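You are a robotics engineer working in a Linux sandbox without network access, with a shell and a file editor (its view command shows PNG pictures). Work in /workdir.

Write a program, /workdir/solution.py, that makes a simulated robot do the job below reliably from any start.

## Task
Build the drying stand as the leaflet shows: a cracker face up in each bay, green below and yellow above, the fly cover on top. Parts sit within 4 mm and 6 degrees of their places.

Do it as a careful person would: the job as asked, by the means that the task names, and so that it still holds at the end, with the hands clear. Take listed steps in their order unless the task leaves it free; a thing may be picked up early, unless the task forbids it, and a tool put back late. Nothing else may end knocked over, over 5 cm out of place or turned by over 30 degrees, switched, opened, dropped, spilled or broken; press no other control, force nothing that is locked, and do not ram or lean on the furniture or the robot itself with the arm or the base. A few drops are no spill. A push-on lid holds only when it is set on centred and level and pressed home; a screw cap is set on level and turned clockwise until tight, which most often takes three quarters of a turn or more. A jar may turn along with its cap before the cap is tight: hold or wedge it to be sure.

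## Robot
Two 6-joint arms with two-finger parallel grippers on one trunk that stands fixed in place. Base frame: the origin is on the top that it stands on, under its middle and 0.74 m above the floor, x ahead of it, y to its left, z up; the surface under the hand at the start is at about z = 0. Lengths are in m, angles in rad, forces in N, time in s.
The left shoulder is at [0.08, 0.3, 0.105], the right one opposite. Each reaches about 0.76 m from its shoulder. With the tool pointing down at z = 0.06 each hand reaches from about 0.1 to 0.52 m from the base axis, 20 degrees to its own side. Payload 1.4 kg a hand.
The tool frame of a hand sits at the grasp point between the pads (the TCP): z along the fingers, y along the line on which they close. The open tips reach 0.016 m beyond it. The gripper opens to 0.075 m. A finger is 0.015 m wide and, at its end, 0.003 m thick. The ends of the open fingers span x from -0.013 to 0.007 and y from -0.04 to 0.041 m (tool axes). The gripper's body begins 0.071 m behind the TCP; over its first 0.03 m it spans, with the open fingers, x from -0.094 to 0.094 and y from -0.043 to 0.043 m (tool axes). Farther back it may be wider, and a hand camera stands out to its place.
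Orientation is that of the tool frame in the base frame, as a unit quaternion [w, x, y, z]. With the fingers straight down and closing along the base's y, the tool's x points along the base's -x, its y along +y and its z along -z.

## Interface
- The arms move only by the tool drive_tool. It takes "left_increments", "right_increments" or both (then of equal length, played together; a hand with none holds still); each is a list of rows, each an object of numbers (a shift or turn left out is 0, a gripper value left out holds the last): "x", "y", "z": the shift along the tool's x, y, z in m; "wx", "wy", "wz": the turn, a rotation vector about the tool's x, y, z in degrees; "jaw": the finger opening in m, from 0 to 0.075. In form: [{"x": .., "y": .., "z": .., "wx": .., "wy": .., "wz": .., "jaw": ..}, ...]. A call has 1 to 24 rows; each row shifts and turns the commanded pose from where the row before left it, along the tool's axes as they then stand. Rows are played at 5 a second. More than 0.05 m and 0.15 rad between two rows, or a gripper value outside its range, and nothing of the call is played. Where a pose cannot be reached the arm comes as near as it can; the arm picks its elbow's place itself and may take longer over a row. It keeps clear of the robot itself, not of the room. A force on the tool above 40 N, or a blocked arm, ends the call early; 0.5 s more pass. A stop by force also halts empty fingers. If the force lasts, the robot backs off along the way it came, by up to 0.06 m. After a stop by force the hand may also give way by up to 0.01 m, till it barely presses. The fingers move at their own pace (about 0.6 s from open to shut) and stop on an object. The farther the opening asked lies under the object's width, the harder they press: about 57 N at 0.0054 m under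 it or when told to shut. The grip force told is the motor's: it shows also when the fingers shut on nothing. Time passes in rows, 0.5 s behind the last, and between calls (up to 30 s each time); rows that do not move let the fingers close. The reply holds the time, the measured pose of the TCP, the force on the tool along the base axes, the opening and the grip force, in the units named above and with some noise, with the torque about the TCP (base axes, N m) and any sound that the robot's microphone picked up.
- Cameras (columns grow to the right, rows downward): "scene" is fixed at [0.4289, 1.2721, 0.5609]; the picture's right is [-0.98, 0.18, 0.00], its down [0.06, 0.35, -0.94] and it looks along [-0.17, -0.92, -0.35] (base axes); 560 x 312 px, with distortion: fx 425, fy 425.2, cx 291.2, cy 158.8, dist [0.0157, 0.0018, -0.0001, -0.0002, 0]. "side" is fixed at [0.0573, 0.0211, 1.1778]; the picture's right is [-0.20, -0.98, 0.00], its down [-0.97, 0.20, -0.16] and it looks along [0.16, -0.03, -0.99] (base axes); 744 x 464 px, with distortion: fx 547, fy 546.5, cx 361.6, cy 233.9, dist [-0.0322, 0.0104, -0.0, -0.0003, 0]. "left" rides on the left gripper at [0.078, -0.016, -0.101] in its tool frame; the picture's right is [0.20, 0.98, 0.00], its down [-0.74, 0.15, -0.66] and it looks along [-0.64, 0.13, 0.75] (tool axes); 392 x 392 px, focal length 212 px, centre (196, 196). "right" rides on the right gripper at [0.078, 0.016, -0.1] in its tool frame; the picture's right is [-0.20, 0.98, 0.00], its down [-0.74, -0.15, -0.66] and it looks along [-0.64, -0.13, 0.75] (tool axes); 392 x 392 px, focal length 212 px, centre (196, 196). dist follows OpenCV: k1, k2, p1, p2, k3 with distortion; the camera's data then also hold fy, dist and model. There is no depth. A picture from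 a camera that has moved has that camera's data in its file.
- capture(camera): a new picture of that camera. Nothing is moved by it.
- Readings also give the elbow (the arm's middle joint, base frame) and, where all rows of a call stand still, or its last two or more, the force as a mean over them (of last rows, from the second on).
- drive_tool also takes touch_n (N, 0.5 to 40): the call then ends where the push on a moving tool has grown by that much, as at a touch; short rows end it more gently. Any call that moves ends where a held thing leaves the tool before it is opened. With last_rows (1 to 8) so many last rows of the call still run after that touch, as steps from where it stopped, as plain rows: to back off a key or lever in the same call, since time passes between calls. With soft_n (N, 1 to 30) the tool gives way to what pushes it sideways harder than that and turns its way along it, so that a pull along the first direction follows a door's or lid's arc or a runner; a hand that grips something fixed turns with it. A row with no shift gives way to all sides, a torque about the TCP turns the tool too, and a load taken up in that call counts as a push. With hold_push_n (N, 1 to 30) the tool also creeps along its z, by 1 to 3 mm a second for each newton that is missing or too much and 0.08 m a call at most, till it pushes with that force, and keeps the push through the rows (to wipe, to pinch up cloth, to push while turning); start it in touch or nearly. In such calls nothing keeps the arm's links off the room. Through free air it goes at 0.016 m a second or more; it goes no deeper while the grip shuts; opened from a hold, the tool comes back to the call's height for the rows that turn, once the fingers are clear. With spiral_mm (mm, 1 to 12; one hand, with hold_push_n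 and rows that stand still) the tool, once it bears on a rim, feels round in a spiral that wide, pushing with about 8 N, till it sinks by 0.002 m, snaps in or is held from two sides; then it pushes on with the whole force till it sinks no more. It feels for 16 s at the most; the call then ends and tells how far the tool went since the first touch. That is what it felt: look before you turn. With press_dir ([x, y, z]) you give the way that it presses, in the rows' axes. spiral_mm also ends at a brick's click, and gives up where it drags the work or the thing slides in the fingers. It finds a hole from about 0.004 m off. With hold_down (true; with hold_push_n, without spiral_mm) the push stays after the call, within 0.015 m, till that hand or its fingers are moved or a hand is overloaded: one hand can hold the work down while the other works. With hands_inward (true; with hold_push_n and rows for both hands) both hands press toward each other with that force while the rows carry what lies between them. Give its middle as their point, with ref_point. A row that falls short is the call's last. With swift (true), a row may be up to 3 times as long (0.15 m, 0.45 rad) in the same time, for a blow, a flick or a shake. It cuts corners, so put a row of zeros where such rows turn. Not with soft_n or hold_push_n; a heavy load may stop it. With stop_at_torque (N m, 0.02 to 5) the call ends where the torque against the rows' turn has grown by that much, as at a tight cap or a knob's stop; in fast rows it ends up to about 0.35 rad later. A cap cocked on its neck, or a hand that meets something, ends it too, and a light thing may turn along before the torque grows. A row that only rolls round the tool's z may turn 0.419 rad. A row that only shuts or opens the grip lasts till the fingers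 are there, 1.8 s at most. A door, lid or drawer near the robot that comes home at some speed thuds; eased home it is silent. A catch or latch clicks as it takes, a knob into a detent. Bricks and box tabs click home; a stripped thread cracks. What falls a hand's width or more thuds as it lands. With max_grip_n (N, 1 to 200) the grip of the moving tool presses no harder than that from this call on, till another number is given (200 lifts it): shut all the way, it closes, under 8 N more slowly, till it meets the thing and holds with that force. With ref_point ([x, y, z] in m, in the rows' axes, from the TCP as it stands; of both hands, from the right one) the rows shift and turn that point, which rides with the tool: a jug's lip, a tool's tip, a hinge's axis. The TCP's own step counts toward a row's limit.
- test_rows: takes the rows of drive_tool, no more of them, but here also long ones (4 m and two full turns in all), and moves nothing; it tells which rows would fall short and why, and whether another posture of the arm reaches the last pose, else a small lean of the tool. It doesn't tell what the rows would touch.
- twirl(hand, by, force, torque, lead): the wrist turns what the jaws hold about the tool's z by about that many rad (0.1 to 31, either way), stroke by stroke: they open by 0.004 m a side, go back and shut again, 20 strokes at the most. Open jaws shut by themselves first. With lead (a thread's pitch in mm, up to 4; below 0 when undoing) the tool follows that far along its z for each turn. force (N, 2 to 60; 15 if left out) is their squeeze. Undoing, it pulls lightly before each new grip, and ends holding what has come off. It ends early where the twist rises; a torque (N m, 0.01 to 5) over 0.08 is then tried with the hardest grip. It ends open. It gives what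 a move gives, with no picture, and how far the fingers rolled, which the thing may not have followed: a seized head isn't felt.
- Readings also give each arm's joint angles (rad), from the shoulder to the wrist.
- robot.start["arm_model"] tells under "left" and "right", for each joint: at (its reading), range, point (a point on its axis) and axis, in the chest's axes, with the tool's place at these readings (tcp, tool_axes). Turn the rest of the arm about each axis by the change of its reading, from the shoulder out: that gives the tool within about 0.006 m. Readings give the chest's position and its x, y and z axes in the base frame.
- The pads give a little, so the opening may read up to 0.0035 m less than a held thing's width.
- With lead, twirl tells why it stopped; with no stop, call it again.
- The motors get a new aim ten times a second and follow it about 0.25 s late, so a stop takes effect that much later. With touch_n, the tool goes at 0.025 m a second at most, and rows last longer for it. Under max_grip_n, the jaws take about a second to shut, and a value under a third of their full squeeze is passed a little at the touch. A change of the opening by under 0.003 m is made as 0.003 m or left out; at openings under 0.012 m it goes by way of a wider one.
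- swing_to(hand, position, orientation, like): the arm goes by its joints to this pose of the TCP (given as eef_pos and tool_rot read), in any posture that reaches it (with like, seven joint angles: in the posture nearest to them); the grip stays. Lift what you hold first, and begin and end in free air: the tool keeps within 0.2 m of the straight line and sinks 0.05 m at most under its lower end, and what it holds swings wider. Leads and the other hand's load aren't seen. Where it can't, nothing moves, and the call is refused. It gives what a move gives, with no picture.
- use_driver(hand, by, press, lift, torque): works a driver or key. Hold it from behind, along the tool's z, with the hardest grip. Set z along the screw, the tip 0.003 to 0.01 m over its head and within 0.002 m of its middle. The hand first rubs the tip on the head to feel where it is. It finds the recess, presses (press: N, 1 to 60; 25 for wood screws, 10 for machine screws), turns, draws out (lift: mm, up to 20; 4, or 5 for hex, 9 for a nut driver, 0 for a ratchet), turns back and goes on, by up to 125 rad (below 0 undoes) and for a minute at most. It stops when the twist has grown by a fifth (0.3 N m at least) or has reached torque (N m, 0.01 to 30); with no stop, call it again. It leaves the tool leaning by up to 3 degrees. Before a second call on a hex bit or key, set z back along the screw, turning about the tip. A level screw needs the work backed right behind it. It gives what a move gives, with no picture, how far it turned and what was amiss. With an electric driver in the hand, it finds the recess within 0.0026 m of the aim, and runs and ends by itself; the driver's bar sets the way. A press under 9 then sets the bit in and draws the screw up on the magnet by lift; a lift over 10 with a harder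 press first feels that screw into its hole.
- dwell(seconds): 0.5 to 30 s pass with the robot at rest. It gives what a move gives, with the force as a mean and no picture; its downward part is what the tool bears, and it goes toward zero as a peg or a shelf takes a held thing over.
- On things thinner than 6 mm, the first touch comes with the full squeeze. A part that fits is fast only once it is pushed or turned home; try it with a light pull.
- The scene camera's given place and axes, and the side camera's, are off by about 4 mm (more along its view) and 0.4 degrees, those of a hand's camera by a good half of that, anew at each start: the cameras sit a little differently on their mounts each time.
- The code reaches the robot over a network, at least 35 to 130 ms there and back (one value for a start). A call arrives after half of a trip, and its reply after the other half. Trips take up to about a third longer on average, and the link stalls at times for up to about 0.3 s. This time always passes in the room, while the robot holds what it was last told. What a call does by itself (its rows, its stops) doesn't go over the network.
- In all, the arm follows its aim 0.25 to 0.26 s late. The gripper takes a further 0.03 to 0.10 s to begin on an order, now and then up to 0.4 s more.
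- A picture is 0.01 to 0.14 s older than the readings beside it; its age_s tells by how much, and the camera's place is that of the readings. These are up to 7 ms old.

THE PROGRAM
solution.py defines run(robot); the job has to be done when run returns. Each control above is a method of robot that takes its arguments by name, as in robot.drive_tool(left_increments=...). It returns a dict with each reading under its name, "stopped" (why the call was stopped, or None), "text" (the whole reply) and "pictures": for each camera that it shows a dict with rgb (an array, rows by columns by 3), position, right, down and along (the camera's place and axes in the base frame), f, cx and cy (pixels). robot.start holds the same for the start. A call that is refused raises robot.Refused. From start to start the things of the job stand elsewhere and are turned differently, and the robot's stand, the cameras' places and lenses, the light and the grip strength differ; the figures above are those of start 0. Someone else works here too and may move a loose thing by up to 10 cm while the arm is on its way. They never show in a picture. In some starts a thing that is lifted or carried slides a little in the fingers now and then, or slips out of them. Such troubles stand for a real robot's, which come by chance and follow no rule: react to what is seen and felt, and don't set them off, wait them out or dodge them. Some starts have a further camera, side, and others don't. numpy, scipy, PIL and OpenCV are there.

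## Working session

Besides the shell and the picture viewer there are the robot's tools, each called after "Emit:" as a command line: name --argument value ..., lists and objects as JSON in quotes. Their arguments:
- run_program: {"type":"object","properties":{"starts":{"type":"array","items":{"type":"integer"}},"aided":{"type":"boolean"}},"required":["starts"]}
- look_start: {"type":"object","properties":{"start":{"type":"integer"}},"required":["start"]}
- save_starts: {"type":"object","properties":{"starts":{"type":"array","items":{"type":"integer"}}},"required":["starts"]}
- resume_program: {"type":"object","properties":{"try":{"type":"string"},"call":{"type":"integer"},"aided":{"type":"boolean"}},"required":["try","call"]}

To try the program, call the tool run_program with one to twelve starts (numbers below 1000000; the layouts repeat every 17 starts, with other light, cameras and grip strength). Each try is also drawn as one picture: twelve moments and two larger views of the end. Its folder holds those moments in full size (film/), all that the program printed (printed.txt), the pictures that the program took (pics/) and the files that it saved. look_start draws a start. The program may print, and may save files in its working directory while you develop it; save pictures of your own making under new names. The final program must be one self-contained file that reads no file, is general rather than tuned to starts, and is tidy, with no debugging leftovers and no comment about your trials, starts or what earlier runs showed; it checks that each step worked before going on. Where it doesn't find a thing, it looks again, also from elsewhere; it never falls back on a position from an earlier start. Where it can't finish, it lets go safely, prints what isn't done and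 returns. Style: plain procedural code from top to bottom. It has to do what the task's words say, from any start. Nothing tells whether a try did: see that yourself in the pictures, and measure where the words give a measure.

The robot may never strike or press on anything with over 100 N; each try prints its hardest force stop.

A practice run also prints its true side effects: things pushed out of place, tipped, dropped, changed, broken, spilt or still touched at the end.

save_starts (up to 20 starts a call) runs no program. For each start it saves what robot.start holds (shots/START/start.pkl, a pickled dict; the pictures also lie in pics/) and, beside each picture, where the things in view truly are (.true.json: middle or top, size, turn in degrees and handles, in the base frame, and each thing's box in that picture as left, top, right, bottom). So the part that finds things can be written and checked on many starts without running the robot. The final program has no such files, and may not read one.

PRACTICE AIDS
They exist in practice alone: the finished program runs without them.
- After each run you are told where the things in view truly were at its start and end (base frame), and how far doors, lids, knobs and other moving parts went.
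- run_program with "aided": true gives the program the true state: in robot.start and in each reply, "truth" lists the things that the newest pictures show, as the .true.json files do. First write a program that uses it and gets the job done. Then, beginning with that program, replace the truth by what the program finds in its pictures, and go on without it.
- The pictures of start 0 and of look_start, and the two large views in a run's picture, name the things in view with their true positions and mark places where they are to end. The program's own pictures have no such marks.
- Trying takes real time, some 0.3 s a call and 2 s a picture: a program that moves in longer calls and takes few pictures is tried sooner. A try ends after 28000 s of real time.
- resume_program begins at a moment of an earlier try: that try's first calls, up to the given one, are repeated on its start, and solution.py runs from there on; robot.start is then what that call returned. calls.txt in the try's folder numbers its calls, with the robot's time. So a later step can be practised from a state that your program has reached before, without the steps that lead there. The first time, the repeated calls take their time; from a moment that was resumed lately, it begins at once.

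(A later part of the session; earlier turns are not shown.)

```bash
cd /workdir && ls -la . src runs && cat src/a_model.py
```

```text
.:
total 408
drwxr-xr-x  8 agent agent   4096 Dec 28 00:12 .
drwxr-xr-x 22 root  root    4096 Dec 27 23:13 ..
-rw-r--r--  1 agent agent  40125 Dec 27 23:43 ba.pkl
-rw-r--r--  1 agent agent   3944 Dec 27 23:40 ba.py
-rw-r--r--  1 agent agent   2330 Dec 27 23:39 cal.py
-rw-r--r--  1 agent agent  96934 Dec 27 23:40 cal0.pkl
-rw-r--r--  1 agent agent    764 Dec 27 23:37 col.py
-rw-r--r--  1 agent agent   1970 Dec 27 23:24 e1.py
-rw-r--r--  1 agent agent   3255 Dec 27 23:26 e2.py
-rw-r--r--  1 agent agent   2954 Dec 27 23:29 e3.py
-rw-r--r--  1 agent agent   1890 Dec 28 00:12 e4.py
-rw-r--r--  1 agent agent 122953 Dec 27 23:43 kd.pkl
-rw-r--r--  1 agent agent   1237 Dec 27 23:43 ke.py
-rw-r--r--  1 agent agent   2037 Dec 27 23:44 ke2.py
-rw-r--r--  1 agent agent   1603 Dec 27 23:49 ke3.py
-rw-r--r--  1 agent agent   2469 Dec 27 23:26 kin.py
-rw-r--r--  1 agent agent   1457 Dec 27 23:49 m2.py
-rw-r--r--  1 agent agent    616 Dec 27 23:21 mont.py
drwxr-xr-x  2 agent agent   4096 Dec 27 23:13 pics
drwxr-xr-x  9 agent agent   4096 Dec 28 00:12 runs
drwxr-xr-x 19 agent agent   4096 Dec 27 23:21 shots
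-rw-r--r--  1 agent agent  43114 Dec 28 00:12 solution.py
drwxr-xr-x  2 agent agent   4096 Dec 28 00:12 src
drwxr-xr-x  3 agent agent   4096 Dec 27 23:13 start0
-rw-r--r--  1 agent agent   1095 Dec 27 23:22 tr.py
drwxr-xr-x  2 agent agent   4096 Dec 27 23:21 v
-rw-r--r--  1 agent agent   7974 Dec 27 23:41 vis.py
-rw-r--r--  1 agent agent    535 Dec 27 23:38 zoom.py

runs:
total 36
drwxr-xr-x 9 agent agent 4096 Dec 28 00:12 .
drwxr-xr-x 8 agent agent 4096 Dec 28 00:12 ..
drwxr-xr-x 4 agent agent 4096 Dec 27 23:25 002_start0
drwxr-xr-x 4 agent agent 4096 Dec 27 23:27 003_start0
drwxr-xr-x 4 agent agent 4096 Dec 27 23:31 004_start1
drwxr-xr-x 4 agent agent 4096 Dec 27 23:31 004_start12
drwxr-xr-x 4 agent agent 4096 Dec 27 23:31 004_start4
drwxr-xr-x 4 agent agent 4096 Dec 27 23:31 004_start7
drwxr-xr-x 4 agent agent 4096 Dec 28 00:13 005_start3

src:
total 56
drwxr-xr-x 2 agent agent  4096 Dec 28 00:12 .
drwxr-xr-x 8 agent agent  4096 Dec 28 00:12 ..
-rw-r--r-- 1 agent agent 13361 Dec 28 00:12 a_model.py
-rw-r--r-- 1 agent agent 17520 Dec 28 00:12 b_vision.py
-rw-r--r-- 1 agent agent 10343 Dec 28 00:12 c_motion.py
"""Builds the drying stand: four posts, two net frames with their crackers, and the fly cover.

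The hand cameras do all the looking. Outlines of the parts are fitted to each picture, and one
Kalman filter holds both the parts' poses and the arms' errors. Each part is found, picked up,
lowered into its place in small checked steps, and measured there before the next one is begun.
"""

import cv2
import numpy as np
from scipy.spatial import ConvexHull, cKDTree
from scipy.spatial.distance import cdist

MM = 0.001
DEG = np.pi / 180
X, Y, Z = range(3)
HANDS = ("left", "right")
OTHER = {"left": "right", "right": "left"}


# ---------------------------------------------------------------------------------- poses

def shift(x=0.0, y=0.0, z=0.0):
    T = np.eye(4)
    T[:3, 3] = x, y, z
    return T


def turn(axis, angle):
    i, j = (axis + 1) % 3, (axis + 2) % 3
    T = np.eye(4)
    T[i, i] = T[j, j] = np.cos(angle)
    T[j, i] = np.sin(angle)
    T[i, j] = -T[j, i]
    return T


def inverse(T):
    back = np.eye(4)
    back[:3, :3] = T[:3, :3].T
    back[:3, 3] = -T[:3, 3] @ T[:3, :3]
    return back


def twist(v):
    """The pose with shift v[:3] and rotation vector v[3:]."""
    T = shift(*v[:3])
    T[:3, :3] = cv2.Rodrigues(np.array(v[3:], float))[0]
    return T


def untwist(T):
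    return np.concatenate([T[:3, 3], cv2.Rodrigues(T[:3, :3].copy())[0].ravel()])


def adjoint(T):
    """Turns a small motion in the axes of T into one in base axes."""
    x, y, z = T[:3, 3]
    A = np.zeros((6, 6))
    A[:3, :3] = A[3:, 3:] = T[:3, :3]
    A[:3, 3:] = np.array([[0, -z, y], [z, 0, -x], [-y, x, 0]]) @ T[:3, :3]
    return A


def moved(T, points):
    return points @ T[:3, :3].T + T[:3, 3]


def ramp(value, zero, one):
    return np.clip((value - zero) / (one - zero), 0, 1)


def norm(v):
    return np.linalg.norm(v, axis=-1)


# ---------------------------------------------------------------------------------- the arms

FOOT = {"left": shift(0.06, 0.3, 0.105), "right": shift(0.06, -0.3, 0.105)}
SHOULDER, UPPER_ARM, FOREARM, CRANK, WRIST = 0.02, 0.264, 0.2522, 0.2402, 0.0739
LINKS = [shift(), shift(SHOULDER), shift(z=UPPER_ARM), shift(-0.06, 0, 0.245), shift(z=WRIST), shift()]
AXES = [Z, Y, Y, Y, X, Z]
TCP = shift(0.044, 0, 0.1663)
LOWEST = np.array([-2.4, -1.3, 0.42, -1.536, -1.536, -2.059])
HIGHEST = np.array([2.4, 2.059, 2.95, 1.536, 1.536, 2.059])
BACKLASH = 0.002
RESTING = np.array([0.0, -0.6, 1.5, 1.2, 0.0, 0.0])
DOWN = turn(Y, np.pi)


def link_frames(foot, q):
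    """The frames of the six joints and of the tool."""
    frames = []
    for link, axis, angle in zip(LINKS, AXES, q):
        foot = foot @ link @ turn(axis, angle)
        frames.append(foot)
    return frames + [foot @ TCP]


def joint_angles(foot, tool):
    """The joint angles that give this tool pose, whatever their range; None if it is too far."""
    wrist = inverse(foot) @ tool @ inverse(TCP)
    heading = np.arctan2(wrist[1, 3], wrist[0, 3])
    M = turn(Z, -heading) @ wrist
    pitch = np.arctan2(M[0, 2], M[2, 2]) % (2 * np.pi)
    out, up = M[0, 3] - SHOULDER - WRIST * np.sin(pitch), M[2, 3] - WRIST * np.cos(pitch)
    cosine = (out ** 2 + up ** 2 - UPPER_ARM ** 2 - FOREARM ** 2) / (2 * UPPER_ARM * FOREARM)
    if abs(cosine) >= 1:
        return None
    bend = np.arccos(cosine)
    shoulder = np.arctan2(out, up) - np.arctan2(FOREARM * np.sin(bend), UPPER_ARM + FOREARM * cosine)
    return np.array([heading, shoulder, bend + CRANK, pitch - shoulder - bend - CRANK,
                     np.arcsin(np.clip(-M[1, 2], -1, 1)), np.arctan2(M[1, 0], M[1, 1])])


def sag(q):
    """How far each joint gives under the weight of the hand, unseen by its motor."""
    pitch = q[1] + q[2] + q[3]
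    roll_lever = 0.04 * np.sin(q[4]) * np.cos(pitch)
    wrist_lever = (WRIST + 0.04 * np.cos(q[4])) * np.sin(pitch)
    elbow_lever = wrist_lever + FOREARM * np.sin(q[1] + q[2] - CRANK)
    shoulder_lever = elbow_lever + UPPER_ARM * np.sin(q[1])
    return np.array([0, 0.0204 * shoulder_lever, -0.0118 * elbow_lever,
                     0.0506 * wrist_lever + 0.001 * np.tanh(wrist_lever / 0.005),
                     0.127 * roll_lever + 0.0015 * np.tanh(roll_lever / 0.005), 0])


def arm_balls():
    """Balls (x, y, z, radius in mm) that cover each link of an arm, in that link's frame."""
    upper_arm = [(0, 0, z, 42) for z in (40, 90, 140, 190, 240)]
    forearm = [(-15, 0, 0, 55)] + [(-60, 0, z, 38) for z in (30, 75, 120, 165, 205, 245)]
    wrist = [(0, 0, 25, 35), (-40, 0, 74, 36), (-65, 0, 74, 36)]
    motor = [(0, 0, z, 33) for z in (-10, 20, 50)]
    return {1: upper_arm, 2: forearm, 3: wrist, 5: motor}


def finger_balls():
    """Balls that cover the finger on the +y side when it is shut, in the tool frame (mm)."""
    balls = []
    for z in (14.5, 10, 4, -3, -11, -20, -31, -45, -62):
        radius = np.interp(-z, (-16, 17, 49), (3, 7.5, 26)) / 2
        back = np.interp(-z, (-16, 35, 58), (-6, -50, -95))
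        count = int((7 - back) / max(5.5, 1.4 * radius)) + 1
        balls += [(x, radius, z, radius) for x in np.linspace(7 - radius, back + radius, count)]
    return balls


def palm_balls(side):
    """Balls that cover the gripper's body and its camera, in the tool frame (mm)."""
    body = [(x, y, -82, 20) for x in (-78, -55, -32, -9) for y in (-36, -12, 12, 36)]
    stalk = [(x, side * (x + 20) / 6, -112 + x / 12, 9) for x in (-10, 5, 20, 35, 50)]
    return body + stalk + [(80, side * 16 + y, -104, 17) for y in (-8, 8)]


ARM_BALLS = {link: np.array(balls) * MM for link, balls in arm_balls().items()}
FINGER_BALLS = np.array(finger_balls()) * MM
PALM_BALLS = {"left": np.array(palm_balls(-1)) * MM, "right": np.array(palm_balls(1)) * MM}
LONG_LINKS = len(ARM_BALLS[1]) + len(ARM_BALLS[2]) - 2
ALL_LINKS = sum(map(len, ARM_BALLS.values()))


# ---------------------------------------------------------------------------------- the parts

PLAIN, WOOD, BAMBOO, YELLOW, GREEN, PURPLE, RED, BLUE, WHITE, PALE, HOLE = range(11)

# Range of hue (degrees) and of saturation in the plane of log(red / green) and log(blue / green).
HUES = {WOOD: (-58, -22, 0.22, 1.2), BAMBOO: (-84, -58, 0.3, 1.05), YELLOW: (-95, -70, 0.85, 9),
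        GREEN: (-150, -97, 0.35, 9), PURPLE: (24, 60, 0.35, 9), RED: (-8, 24, 0.55, 9),
        BLUE: (115, 175, 0.45, 9)}


def solid(corners, colour, rounded):
    """A convex piece with the given corners (mm). Pieces that are PLAIN have no outline to match."""
    corners = np.array(corners, float) * MM
    hull = ConvexHull(corners)
    faces, edges = hull.equations, []
    for i in range(0 if colour == PLAIN else len(faces)):
        for k, j in enumerate(hull.neighbors[i]):
            if j > i and faces[i, :3] @ faces[j, :3] < 0.9999:
                a, b = corners[np.delete(hull.simplices[i], k)]
                count = max(1, round(norm(b - a) / (3 * MM)))
                edges += [np.concatenate([a + (s + 0.5) / count * (b - a), (b - a) / count, faces[i], faces[j]])
                          for s in range(count)]
    half = np.ptp(corners, axis=0) / 2
    return dict(colour=colour, faces=np.unique(faces.round(6), axis=0), edges=np.reshape(edges, (-1, 14)),
                middle=corners.min(0) + half, half=half, rounding=half[X] if rounded else 0.0)


def box(xs, ys, zs, colour=PLAIN):
    return solid([(x, y, z) for x in xs for y in ys for z in zs], colour, False)


def lathe(profile, colour=PLAIN, x=0, y=0):
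    """A round piece about an upright axis, from pairs of height and radius."""
    angles = np.arange(20) * np.pi / 10
    return solid([(x + 1.006 * r * np.cos(a), y + 1.006 * r * np.sin(a), z) for z, r in profile for a in angles],
                 colour, True)


HOLES = [(x, y) for x in (-131, 131) for y in (-29, 29)]
BAYS = (-78, 0, 78)
RAIL = 42.25 * MM
BASE_TOP, POST_FOOT, POST_LENGTH, NET, FRAME_TOP = 28 * MM, 8 * MM, 127 * MM, 2 * MM, 16 * MM
LEDGE = {"purple": 56 * MM, "red": 111 * MM}


def bores(radius, z):
    return [lathe([(z - 0.1, radius), (z + 0.05, radius)], HOLE, x, y) for x, y in HOLES]


def net_frame(colour, bore):
    pieces = [box((-115.5, 115.5), (-38.5, 38.5), (0.5, 2), colour)]
    for s in (-1, 1):
        pieces += [box((s * 115.5, s * 146), (-46, 46), (0, 16), colour),
                   box((-115.5, 115.5), (s * 38.5, s * 46), (0, 16), BAMBOO),
                   box((s * 36.8, s * 41.2), (-38.5, 38.5), (0.5, 10.8), BAMBOO)]
    return pieces + bores(bore, 16)


def cracker(colour):
    return [lathe([(2, 24), (5, 27), (8, 26), (10, 20)], colour), lathe([(10, 11.5), (12.5, 10)], PURPLE)]


SHAPES = {
    "base": [box((-146, 146), (-58, 58), (0, 28), WOOD)] + bores(9.2, 28),
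    "holder": [box((-110, 110), (-18, 18), (0, 20), WOOD)],
    "post": [lathe([(0, 6), (1.5, 7), (20, 7)], BAMBOO), lathe([(20, 10.5), (48, 10.5)], BAMBOO),
             lathe([(48, 7.1), (101.5, 7.1), (103.5, 5.5)], BAMBOO), lathe([(103, 4), (119, 4), (127, 0.8)], BAMBOO)],
    "purple": net_frame(PURPLE, 8.9),
    "red": net_frame(RED, 5.5),
    "green": cracker(GREEN),
    "yellow": cracker(YELLOW),
    "cover": [box((-112, 112), (-46, 46), (25.7, 26), WHITE), box((-111.9, 111.9), (-45.9, 45.9), (0, 25.7), PALE),
              lathe([(26, 10), (52, 10)])],
    "leaflet": [box((0, 305), (-215, 215), (-15, 0))],
    "table": [box((-500, 1500), (-1500, 1500), (-100, 0))],
    "wall": [box((0, 500), (-1500, 1500), (0, 1500))],
    "trunk": [lathe([(0, 52), (85, 52)], x=-10), lathe([(0, 35), (900, 35)], x=-20)]
    + [box((20, 100), (y - 102, y + 102), (0, 12)) for y in (-300, 300)]
    + [lathe([(0, 42), (70, 42)], x=60, y=y) for y in (-300, 300)],
    "unexplored": [box((100, 800), (-1000, 1000), (0, 135))],
    "camera": [],
}


# ---------------------------------------------------------------------------------- what is known

# belief: the filter's state and covariance, with six numbers for each slot. parts: each thing's kind, what it is
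# on or held by, and its rough pose there. arms: the latest readings. session: the robot and other odds and ends.
belief, slots, parts, arms, session = {}, {}, {}, {}, {}


def spread(across, up, tilt, spin):
    """Standard deviations of a pose, from mm and degrees."""
    return np.array([across * MM, across * MM, up * MM, tilt * DEG, tilt * DEG, spin * DEG])


def believe(slot, sigma, mean=0.0):
    """Starts a slot of the filter afresh."""
    if slot not in slots:
        slots[slot] = slice(len(belief["x"]), len(belief["x"]) + 6)
        belief.update(x=np.pad(belief["x"], (0, 6)), P=np.pad(belief["P"], (0, 6)))
    at = slots[slot]
    belief["x"][at] = mean
    belief["P"][at] = belief["P"][:, at] = 0
    belief["P"][at, at] = np.diag(np.square(sigma))


def loosen(slot, sigma):
    belief["P"][slots[slot], slots[slot]] += np.diag(np.square(sigma))


def estimate(slot):
    return belief["x"][slots[slot]]


def true_foot(hand):
    return FOOT[hand] @ twist(estimate(hand + " foot"))


def true_frames(hand, q):
    """The true link frames of an arm whose motors read q."""
    slack = np.array([arms[hand]["slack"], 0, 0, 0, 0, 0])
    return link_frames(true_foot(hand), q + sag(q) + slack + estimate(hand + " joints") + estimate(hand + " play"))


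def motor_angles(hand, tool, margin=0.02):
    """The motor angles that truly bring the tool to this pose; None if it is out of reach."""
    q = joint_angles(true_foot(hand), tool)
    if q is None:
        return None
    q = q - estimate(hand + " joints") - estimate(hand + " play")
    q = q - sag(q)
    q[0] -= arms[hand]["slack"]
    return q if min((q - LOWEST).min(), (HIGHEST - q).min()) > margin else None


def pose_and_slope(name):
    """The pose of a part or hand, and how it moves with the filter's state."""
    if name in parts:
        T, slope = pose_and_slope(parts[name]["on"])
        T = T @ parts[name]["anchor"] @ twist(estimate(name))
        slope[:, slots[name]] = adjoint(T)
        return T, slope
    slope = np.zeros((6, len(belief["x"])))
    if name is None:
        return np.eye(4), slope
    frames = true_frames(name, arms[name]["q"])
    slope[:, slots[name + " foot"]] = adjoint(true_foot(name))
    screws = np.array([adjoint(frame)[:, 3 + axis] for frame, axis in zip(frames, AXES)]).T
    slope[:, slots[name + " joints"]] = slope[:, slots[name + " play"]] = screws
    return frames[-1], slope


def where(name):
    return pose_and_slope(name)[0]


def note_part(name, on, pose, sigma=np.zeros(6)):
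    """Records that a part is at this pose (base frame) and moves with `on`: a hand, a part or nothing."""
    parts[name] = dict(kind=name.rstrip(" 0123"), on=on, anchor=inverse(where(on)) @ pose, missed=0)
    believe(name, sigma)


def family(name):
    """The part or hand, and all that rides on it."""
    return [name] + [member for child in parts if parts[child]["on"] == name for member in family(child)]


def balls_of(hand, q, jaw):
    """The balls (x, y, z, radius) that cover an arm: its links, its fingers, and last its camera."""
    frames = true_frames(hand, q)
    finger = FINGER_BALLS + [0, jaw / 2, 0, 0]
    groups = [(frames[link], balls) for link, balls in ARM_BALLS.items()]
    groups.append((frames[-1], np.concatenate([finger, finger * [1, -1, 1, 1], PALM_BALLS[hand]])))
    return np.concatenate([np.column_stack([moved(T, balls[:, :3]), balls[:, 3]]) for T, balls in groups]), frames[-1]
```

```bash
cd /workdir && cat src/b_vision.py
```

```text
# ---------------------------------------------------------------------------------- seeing

def develop(picture):
    """A picture's light values, and a map for each colour of how well the pixels agree with it."""
    rgb = picture["rgb"].astype(np.float32)
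    soft = cv2.GaussianBlur(rgb, (0, 0), 0.8) + 4
    u, v = np.log(soft[..., 0] / soft[..., 1]), np.log(soft[..., 2] / soft[..., 1])
    grey = (np.hypot(u, v) < 0.25) & (soft[..., 1] > 45)
    if grey.sum() > 1000:
        u, v = u - np.median(u[grey]), v - np.median(v[grey])
    hue, saturation = np.degrees(np.arctan2(v, u)), np.hypot(u, v)
    maps = np.zeros((HOLE + 1,) + u.shape, np.float32)
    for colour, (first, last, weakest, strongest) in HUES.items():
        maps[colour] = (ramp(hue, first - 4, first + 4) * ramp(hue, last + 4, last - 4)
                        * ramp(saturation, 0.6 * weakest, 1.3 * weakest)
                        * ramp(saturation, 1.2 * strongest, 0.9 * strongest))
    maps[WHITE] = maps[PALE] = 5 * np.log(soft.min(2))
    maps[HOLE] = -2.5 * np.log(soft.sum(2))
    return dict(light=cv2.GaussianBlur(255 * (rgb / 255) ** 1.8, (0, 0), 0.6), maps=maps, f=picture["f"],
                centre=np.array([picture["cx"], picture["cy"]]) - 0.5)


def pixels(view, points):
    """Where points in the camera's frame show in the picture."""
    return points[..., :2] / np.maximum(points[..., 2:], 1e-3) * view["f"] + view["centre"]


def inside(view, px, border=4):
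    return (np.abs(px - view["centre"]) < view["centre"] - border).all(-1)


def rays(view, px):
    directions = np.column_stack([(px - view["centre"]) / view["f"], np.ones(len(px))])
    return directions / norm(directions)[:, None]


def sample(image, px):
    px = px.astype(np.float32)
    return cv2.remap(image, px[..., 0], px[..., 1], cv2.INTER_LINEAR, borderMode=cv2.BORDER_REPLICATE)


def agreement(view, colours, px):
    """For each row of pixels, how well they agree with that row's colour."""
    values = np.zeros(px.shape[:-1], np.float32)
    for colour in np.unique(colours):
        values[colours == colour] = sample(view["maps"][colour], px[colours == colour])
    return values


def first_hits(camera, directions, names):
    """Casts rays from the camera; gives the number, colour and distance of the first piece that each meets."""
    count = len(directions)
    piece_hit, colour_hit, depth, number = np.zeros(count, int), np.full(count, PLAIN), np.full(count, 9.0), 0
    for name in names:
        M = inverse(where(name)) @ camera
        eye, along = M[:3, 3], directions @ M[:3, :3].T
        for piece in SHAPES[parts[name]["kind"]]:
            number += 1
            to_middle, faces = piece["middle"] - eye, piece["faces"]
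            miss = to_middle @ to_middle - np.maximum(along @ to_middle, 0) ** 2
            near = np.flatnonzero(miss < piece["half"] @ piece["half"])
            if len(near):
                slant = along[near] @ faces[:, :3].T + 1e-12
                cross = -(faces[:, :3] @ eye + faces[:, 3]) / slant
                enter, leave = np.where(slant < 0, cross, -9).max(1), np.where(slant > 0, cross, 9).min(1)
                hit = (0 < enter) & (enter < leave) & (enter < depth[near])
                piece_hit[near[hit]], colour_hit[near[hit]], depth[near[hit]] = number, piece["colour"], enter[hit]
    return piece_hit, colour_hit, depth


def robot_depth(camera, directions, balls):
    """How far each ray from the camera gets before it meets the robot."""
    centres, radii = moved(inverse(camera), balls[:, :3]), 1.2 * balls[:, 3] + 1.5 * MM
    ahead = (centres[:, Z] > 0) & (norm(centres) > radii + 0.015)
    centres, radii = centres[ahead].astype(np.float32), radii[ahead].astype(np.float32)
    along = directions.astype(np.float32) @ centres.T
    return np.where((centres ** 2).sum(1) - along ** 2 < radii ** 2, along - radii, 9).min(1, initial=9)


def robot_balls():
    return np.concatenate([balls_of(hand, arms[hand]["q"], arms[hand]["jaw"])[0] for hand in HANDS])


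def in_sight():
    """The parts that may show in a picture."""
    return [name for name in parts if parts[name]["kind"] not in ("camera", "table", "wall", "unexplored")]


def outlines(view, names):
    """Points along the visible outlines of the named parts, as the belief has them."""
    camera, shown, rows, number = where(view["camera"]), in_sight(), [np.zeros((0, 12))], 0
    for name in shown:
        M = inverse(camera) @ where(name)
        eye = inverse(M)[:, 3]
        for piece in SHAPES[parts[name]["kind"]]:
            number += 1
            if name not in names:
                continue
            edges = piece["edges"]
            edges = edges[(edges[:, 6:10] @ eye > 0) != (edges[:, 10:] @ eye > 0)]
            seen = moved(M, edges[:, :3])
            px = pixels(view, seen)
            along = pixels(view, moved(M, edges[:, :3] + edges[:, 3:6])) - px
            length = norm(along) + 1e-9
            normal = along[:, ::-1] * [1, -1] / length[:, None]
            inward = pixels(view, seen + 0.02 * (moved(M, piece["middle"]) - seen)) - px
            normal *= -np.sign((normal * inward).sum(1))[:, None]
            tags = np.full((len(edges), 3), (names.index(name), number, piece["colour"]))
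            block = np.column_stack([edges[:, :3], px, normal, np.minimum(length, 4) / 4, norm(seen), tags])
            rows.append(block[(seen[:, Z] > 0.02) & inside(view, px) & (norm(seen) < 0.7)])
    rows = np.concatenate(rows)
    px, normal, (part, piece, colour) = rows[:, 3:5], rows[:, 5:7], rows[:, 9:].astype(int).T
    directions = rays(view, np.concatenate([px - 0.7 * normal, px + 0.7 * normal, px + 3 * normal]))
    pieces, colours, _ = (a.reshape(3, -1) for a in first_hits(camera, directions, shown))
    clear = robot_depth(camera, directions, robot_balls()).reshape(3, -1) > rows[:, 8] + 10 * MM
    keep = (pieces[0] == piece) & (colours[1:] != colour).all(0) & clear.all(0)
    edges = dict(point=rows[:, :3], px=px, normal=normal, weight=rows[:, 7], part=part, inner=colour, outer=colours[1])
    return {key: value[keep] for key, value in edges.items()}


def match(view, edges, reach):
    """Seeks each outline point's edge across the outline; gives its offset in pixels and how sure it is."""
    steps = np.arange(-np.ceil(reach.max()) - 3, np.ceil(reach.max()) + 3.1, 0.5)
    line = edges["px"][:, None] + steps[:, None] * edges["normal"][:, None]
    light = sample(view["light"], line)
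    inner, outer = agreement(view, edges["inner"], line), agreement(view, edges["outer"], line)
    outer[edges["outer"] >= WHITE] = 0
    ends = np.maximum(inner[:, 2:-10], inner[:, 3:-9]) - inner[:, 10:-2]
    begins = np.maximum(outer[:, 10:-2], outer[:, 9:-3]) - outer[:, 2:-10]
    fitting = np.clip(np.maximum(ends, 0.7 * begins), 0, 1)
    step = norm(light[:, 7:-5] - light[:, 5:-7])
    contrast = step / (light[:, 6:-6].mean(2) + 12)
    fitting[:, 1:-1] *= (step[:, 1:-1] >= step[:, :-2]) & (step[:, 1:-1] > step[:, 2:])
    away = steps[6:-6] / reach[:, None]
    score = fitting * np.sqrt(np.minimum(contrast, 0.4)) * np.exp(-0.5 * away ** 2) * (np.abs(away) <= 1)
    i, j = np.arange(len(score)), score[:, 1:-1].argmax(1) + 1
    before, peak, after = step[i, j - 1], step[i, j], step[i, j + 1]
    offset = steps[6 + j] + 0.25 * np.clip((before - after) / np.minimum(before - 2 * peak + after, -1e-9), -1, 1)
    return offset + 0.15, fitting[i, j] * ramp(contrast[i, j], 0.04, 0.2) * (score[i, j] > 0)


def common_shift(view, edges, chosen, reach):
    """The shift in the picture that best lays the chosen outline points on their colours."""
    steps = np.arange(-reach, reach + 0.1, 2)
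    shifts = np.stack(np.meshgrid(steps, steps), -1).reshape(-1, 2)
    chosen = chosen[::1 + len(chosen) // 400]
    px, normal, colour = edges["px"][chosen, None] + shifts, edges["normal"][chosen, None], edges["inner"][chosen]
    score = sum(edges["weight"][chosen] @ np.clip(agreement(view, colour, px - gap * normal)
                                                  - agreement(view, colour, px + gap * normal), -0.3, 1)
                for gap in (1.5, 4))
    return shifts[(score * (1 - 0.2 * norm(shifts) / reach)).argmax()]


def project_edges(view, edges, names):
    """The outline points' pixels now, and how they move across the outline with the filter's state."""
    camera, camera_slope = pose_and_slope(view["camera"])
    px, slope = np.zeros_like(edges["px"]), np.zeros((len(edges["px"]), len(belief["x"])))
    for index in np.unique(edges["part"]):
        own = edges["part"] == index
        T, part_slope = pose_and_slope(names[index])
        points, normal = moved(T, edges["point"][own]), edges["normal"][own]
        seen = moved(inverse(camera), points)
        across = np.column_stack([normal, -(normal * seen[:, :2]).sum(1) / seen[:, Z]]) * view["f"] / seen[:, 2:]
        across = across @ camera[:3, :3].T
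        px[own] = pixels(view, seen)
        slope[own] = np.column_stack([across, np.cross(points, across)]) @ (part_slope - camera_slope)
    return px, slope


def fit(view, names):
    """Updates the belief from one picture; gives for each part its length of outline and the share that matched."""
    before, P = belief["x"].copy(), belief["P"]
    reach_limit, verdict = 32.0, {}
    for stage in range(7):
        edges = outlines(view, names)
        if edges["weight"].sum() < 5:
            belief["x"] = before
            return {}
        px, slope = project_edges(view, edges, names)
        used = np.flatnonzero(np.abs(slope).max(0) > 1e-9)
        slope, prior = slope[:, used], P[np.ix_(used, used)]
        reach = np.clip(3 * np.sqrt(((slope @ prior) * slope).sum(1)), 2.5, reach_limit)
        vague = np.flatnonzero(reach > 12) if stage == 0 else []
        if len(vague) > 20:
            reach_limit = 24.0
            offset, sure = np.zeros(len(px)), np.zeros(len(px))
            offset[vague] = edges["normal"][vague] @ common_shift(view, edges, vague, reach.max())
            sure[vague] = 1
        else:
            reach_limit = min(reach.max(), 16)
            offset, sure = match(view, edges, np.minimum(reach, 16))
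        target = px + offset[:, None] * edges["normal"]
        last = reach_limit <= 2.5 and stage > 0
        for _ in range(3):
            px, slope = project_edges(view, edges, names)
            error, slope = ((target - px) * edges["normal"]).sum(1), slope[:, used]
            scale = 0.25 * np.minimum(reach, reach_limit)
            weight = sure * edges["weight"] / (1 + (error / scale) ** 2) / (1.0 + scale ** 2)
            information = slope.T @ (weight[:, None] * slope)
            pull = slope.T @ (weight * error) + information @ (belief["x"] - before)[used]
            gain = P[:, used] @ np.linalg.inv(np.eye(len(used)) + information @ prior)
            belief["x"] = before + gain @ pull
        if last:
            break
        reach_limit = max(2.5, 0.55 * reach_limit)
    P = P - gain @ information @ P[used]
    belief["P"] = (P + P.T) / 2
    matched = edges["weight"] * (sure > 0.3) * (np.abs(error) < 1.3)
    for index in np.unique(edges["part"]):
        length = edges["weight"][edges["part"] == index].sum()
        verdict[names[index]] = (length, matched[edges["part"] == index].sum() / length)
    return verdict


def absorb(view, names):
    """Learns from one picture, leaving out parts that are not where they were thought; gives those that are."""
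    now = dict(arms)
    arms.update(view["arms"])
    for hand in HANDS:
        if session["posture", hand] != arms[hand]["posture"]:
            believe(hand + " play", np.array([0.06, 0.04, 0.04, 0.06, 0.09, 0.07]) * DEG)
            session["posture", hand] = arms[hand]["posture"]
    before = dict(x=belief["x"].copy(), P=belief["P"].copy())
    verdict = fit(view, names)
    absent = [name for name, (length, share) in verdict.items() if share < 0.45]
    for name in absent:
        parts[name]["missed"] += verdict[name][0] > 10
    if absent:
        belief.update(before)
        verdict = fit(view, [name for name in names if name not in absent])
    present = [name for name, (length, share) in verdict.items() if length > 10 and share >= 0.45]
    for name in present:
        parts[name]["missed"] = 0
    view["pose"] = where(view["camera"])
    view["balls"] = robot_balls()
    arms.update(now)
    return present


def seen_at(views, colours, points):
    """The mean agreement of the points (rows by columns by 3) with the colours, and in how many views they show."""
    total, count = np.zeros(points.shape[:2], np.float32), np.zeros(points.shape[:2], np.float32)
    for view in views:
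        side = np.arange(0, 2 * view["centre"][0] + 2, 4)
        grid = np.stack(np.meshgrid(side, side), -1)
        free = robot_depth(view["pose"], rays(view, grid.reshape(-1, 2)), view["balls"]) > 1
        free = cv2.erode(free.reshape(grid.shape[:2]).astype(np.float32), np.ones((3, 3)))
        seen = moved(inverse(view["pose"]), points)
        px = pixels(view, seen)
        steep = ramp((view["pose"][Z, 3] - points[..., Z]) / norm(seen), 0.3, 0.75)
        weight = sample(free, px / 4) * inside(view, px, 2) * (seen[..., Z] > 0.03) * steep
        values = sum(view["maps"][colour] for colour in colours)
        if colours == [WHITE]:
            values = values - np.median(values[:len(values) // 2])
        total += weight * sample(values, px)
        count += weight
    return total / np.maximum(count, 1e-3), count


def rectangle(x, y, count=12):
    """Points and outward directions around a rectangle with these half sizes (mm)."""
    long_sides = [(x * s, y * side, 0, side) for s in np.linspace(-0.9, 0.9, count) for side in (-1, 1)]
    return long_sides + [(x * side, y * s, side, 0) for s in np.linspace(-0.6, 0.6, 6) for side in (-1, 1)]


def circle(radius):
    return [(radius * np.cos(a), radius * np.sin(a), np.cos(a), np.sin(a)) for a in np.arange(16) * np.pi / 8]


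def negative(outline):
    return [(x, y, -nx, -ny) for x, y, nx, ny in outline]


# How a thing looks from above: the height of its outline (mm), the turns to try (degrees), and outlines with
# the colours that they enclose.
PLANS = {
    "base": (28, range(0, 180, 4), [([WOOD, BAMBOO, PURPLE, RED], rectangle(146, 58)), ([WOOD], rectangle(146, 58))]),
    "holder": (18, range(0, 180, 4), [([WOOD, BAMBOO], rectangle(110, 18))]),
    "purple": (12, range(0, 180, 4), [([PURPLE, BAMBOO], rectangle(146, 46)), ([PURPLE], rectangle(146, 38))]),
    "red": (12, range(0, 180, 4), [([RED, BAMBOO], rectangle(146, 46)), ([RED], rectangle(146, 38))]),
    "cover": (24, range(0, 180, 4), [([WHITE], rectangle(112, 46))]),
    "green": (9, [0], [([GREEN], circle(26) + negative(circle(10))), ([PURPLE], circle(10))]),
    "yellow": (9, [0], [([YELLOW], circle(26) + negative(circle(10))), ([PURPLE], circle(10))]),
    "leaflet": (45, [0], [([RED], [(24, y + 10 * side, 0, side) for y in (-25, -177) for side in (-1, 1)]
                          + [(24, y + 10 * side, 0, side) for y in (-25, -177) for side in (-1, 1)])]),
}


def candidates(plan, views, floor=0.0, count=4):
    """The likeliest poses of a thing that stands at the height `floor`, with their scores from 0 to 1."""
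    height, turns, features = plan
    cell, gap, pad = 4 * MM, 7 * MM, 50
    xs, ys = np.arange(-0.05, 0.72, cell), np.arange(-0.85, 0.68, cell)
    points = np.stack(np.meshgrid(xs, ys, [floor + height * MM], indexing="ij"), -1)[:, :, 0]
    maps = []
    for colours, _ in features:
        values, views_of_it = seen_at(views, colours, points)
        maps.append(np.pad(np.where(views_of_it > 0.05, values, np.nan), pad, constant_values=np.nan))
    best, best_turn = np.zeros(points.shape[:2], np.float32), np.zeros(points.shape[:2])
    for angle in np.array(turns) * DEG:
        score, R = np.zeros_like(best), turn(Z, angle)[:2, :2]
        for values, (_, outline) in zip(maps, features):
            for x, y, *outward in outline:
                (i, j), (k, m) = [pad + np.rint(R @ (np.array([x, y]) * MM + side * gap * np.array(outward)) / cell)
                                  .astype(int) for side in (-1, 1)]
                step = values[i:i + len(xs), j:j + len(ys)] - values[k:k + len(xs), m:m + len(ys)]
                score += np.fmin(np.fmax(step, 0), 1) / (len(outline) * len(features))
        best_turn[score > best] = angle
        best = np.maximum(best, score)
    best, found = cv2.GaussianBlur(best, (0, 0), 0.7), []
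    for _ in range(count):
        i, j = np.unravel_index(best.argmax(), best.shape)
        found.append((best[i, j], shift(xs[i], ys[j], floor) @ turn(Z, best_turn[i, j])))
        best[norm(points[..., :2] - points[i, j, :2]) < 0.04] = 0
    return found


def find_clutter(views):
    """Points that fill the tall pink, green and blue things beside the work."""
    xs, ys = np.arange(0.1, 0.72, 0.01), np.arange(0.0, 0.8, 0.01)
    filled, found = np.ones((len(xs), len(ys)), bool), [np.array([[9.0, 9.0, 9.0]])]
    for z in np.arange(0.015, 0.13, 0.0125):
        points = np.stack(np.meshgrid(xs, ys, [z], indexing="ij"), -1)[:, :, 0]
        values, count = seen_at(views, [GREEN, PURPLE, BLUE], points)
        filled &= (values > 0.65) & (count > 0.3)
        if z > 0.025:
            solid_enough = cv2.morphologyEx(filled.astype(np.uint8), cv2.MORPH_OPEN, np.ones((3, 3))) > 0
            found += [points[solid_enough], points[solid_enough] + [0, 0, 0.0125]]
    return np.concatenate(found)
```

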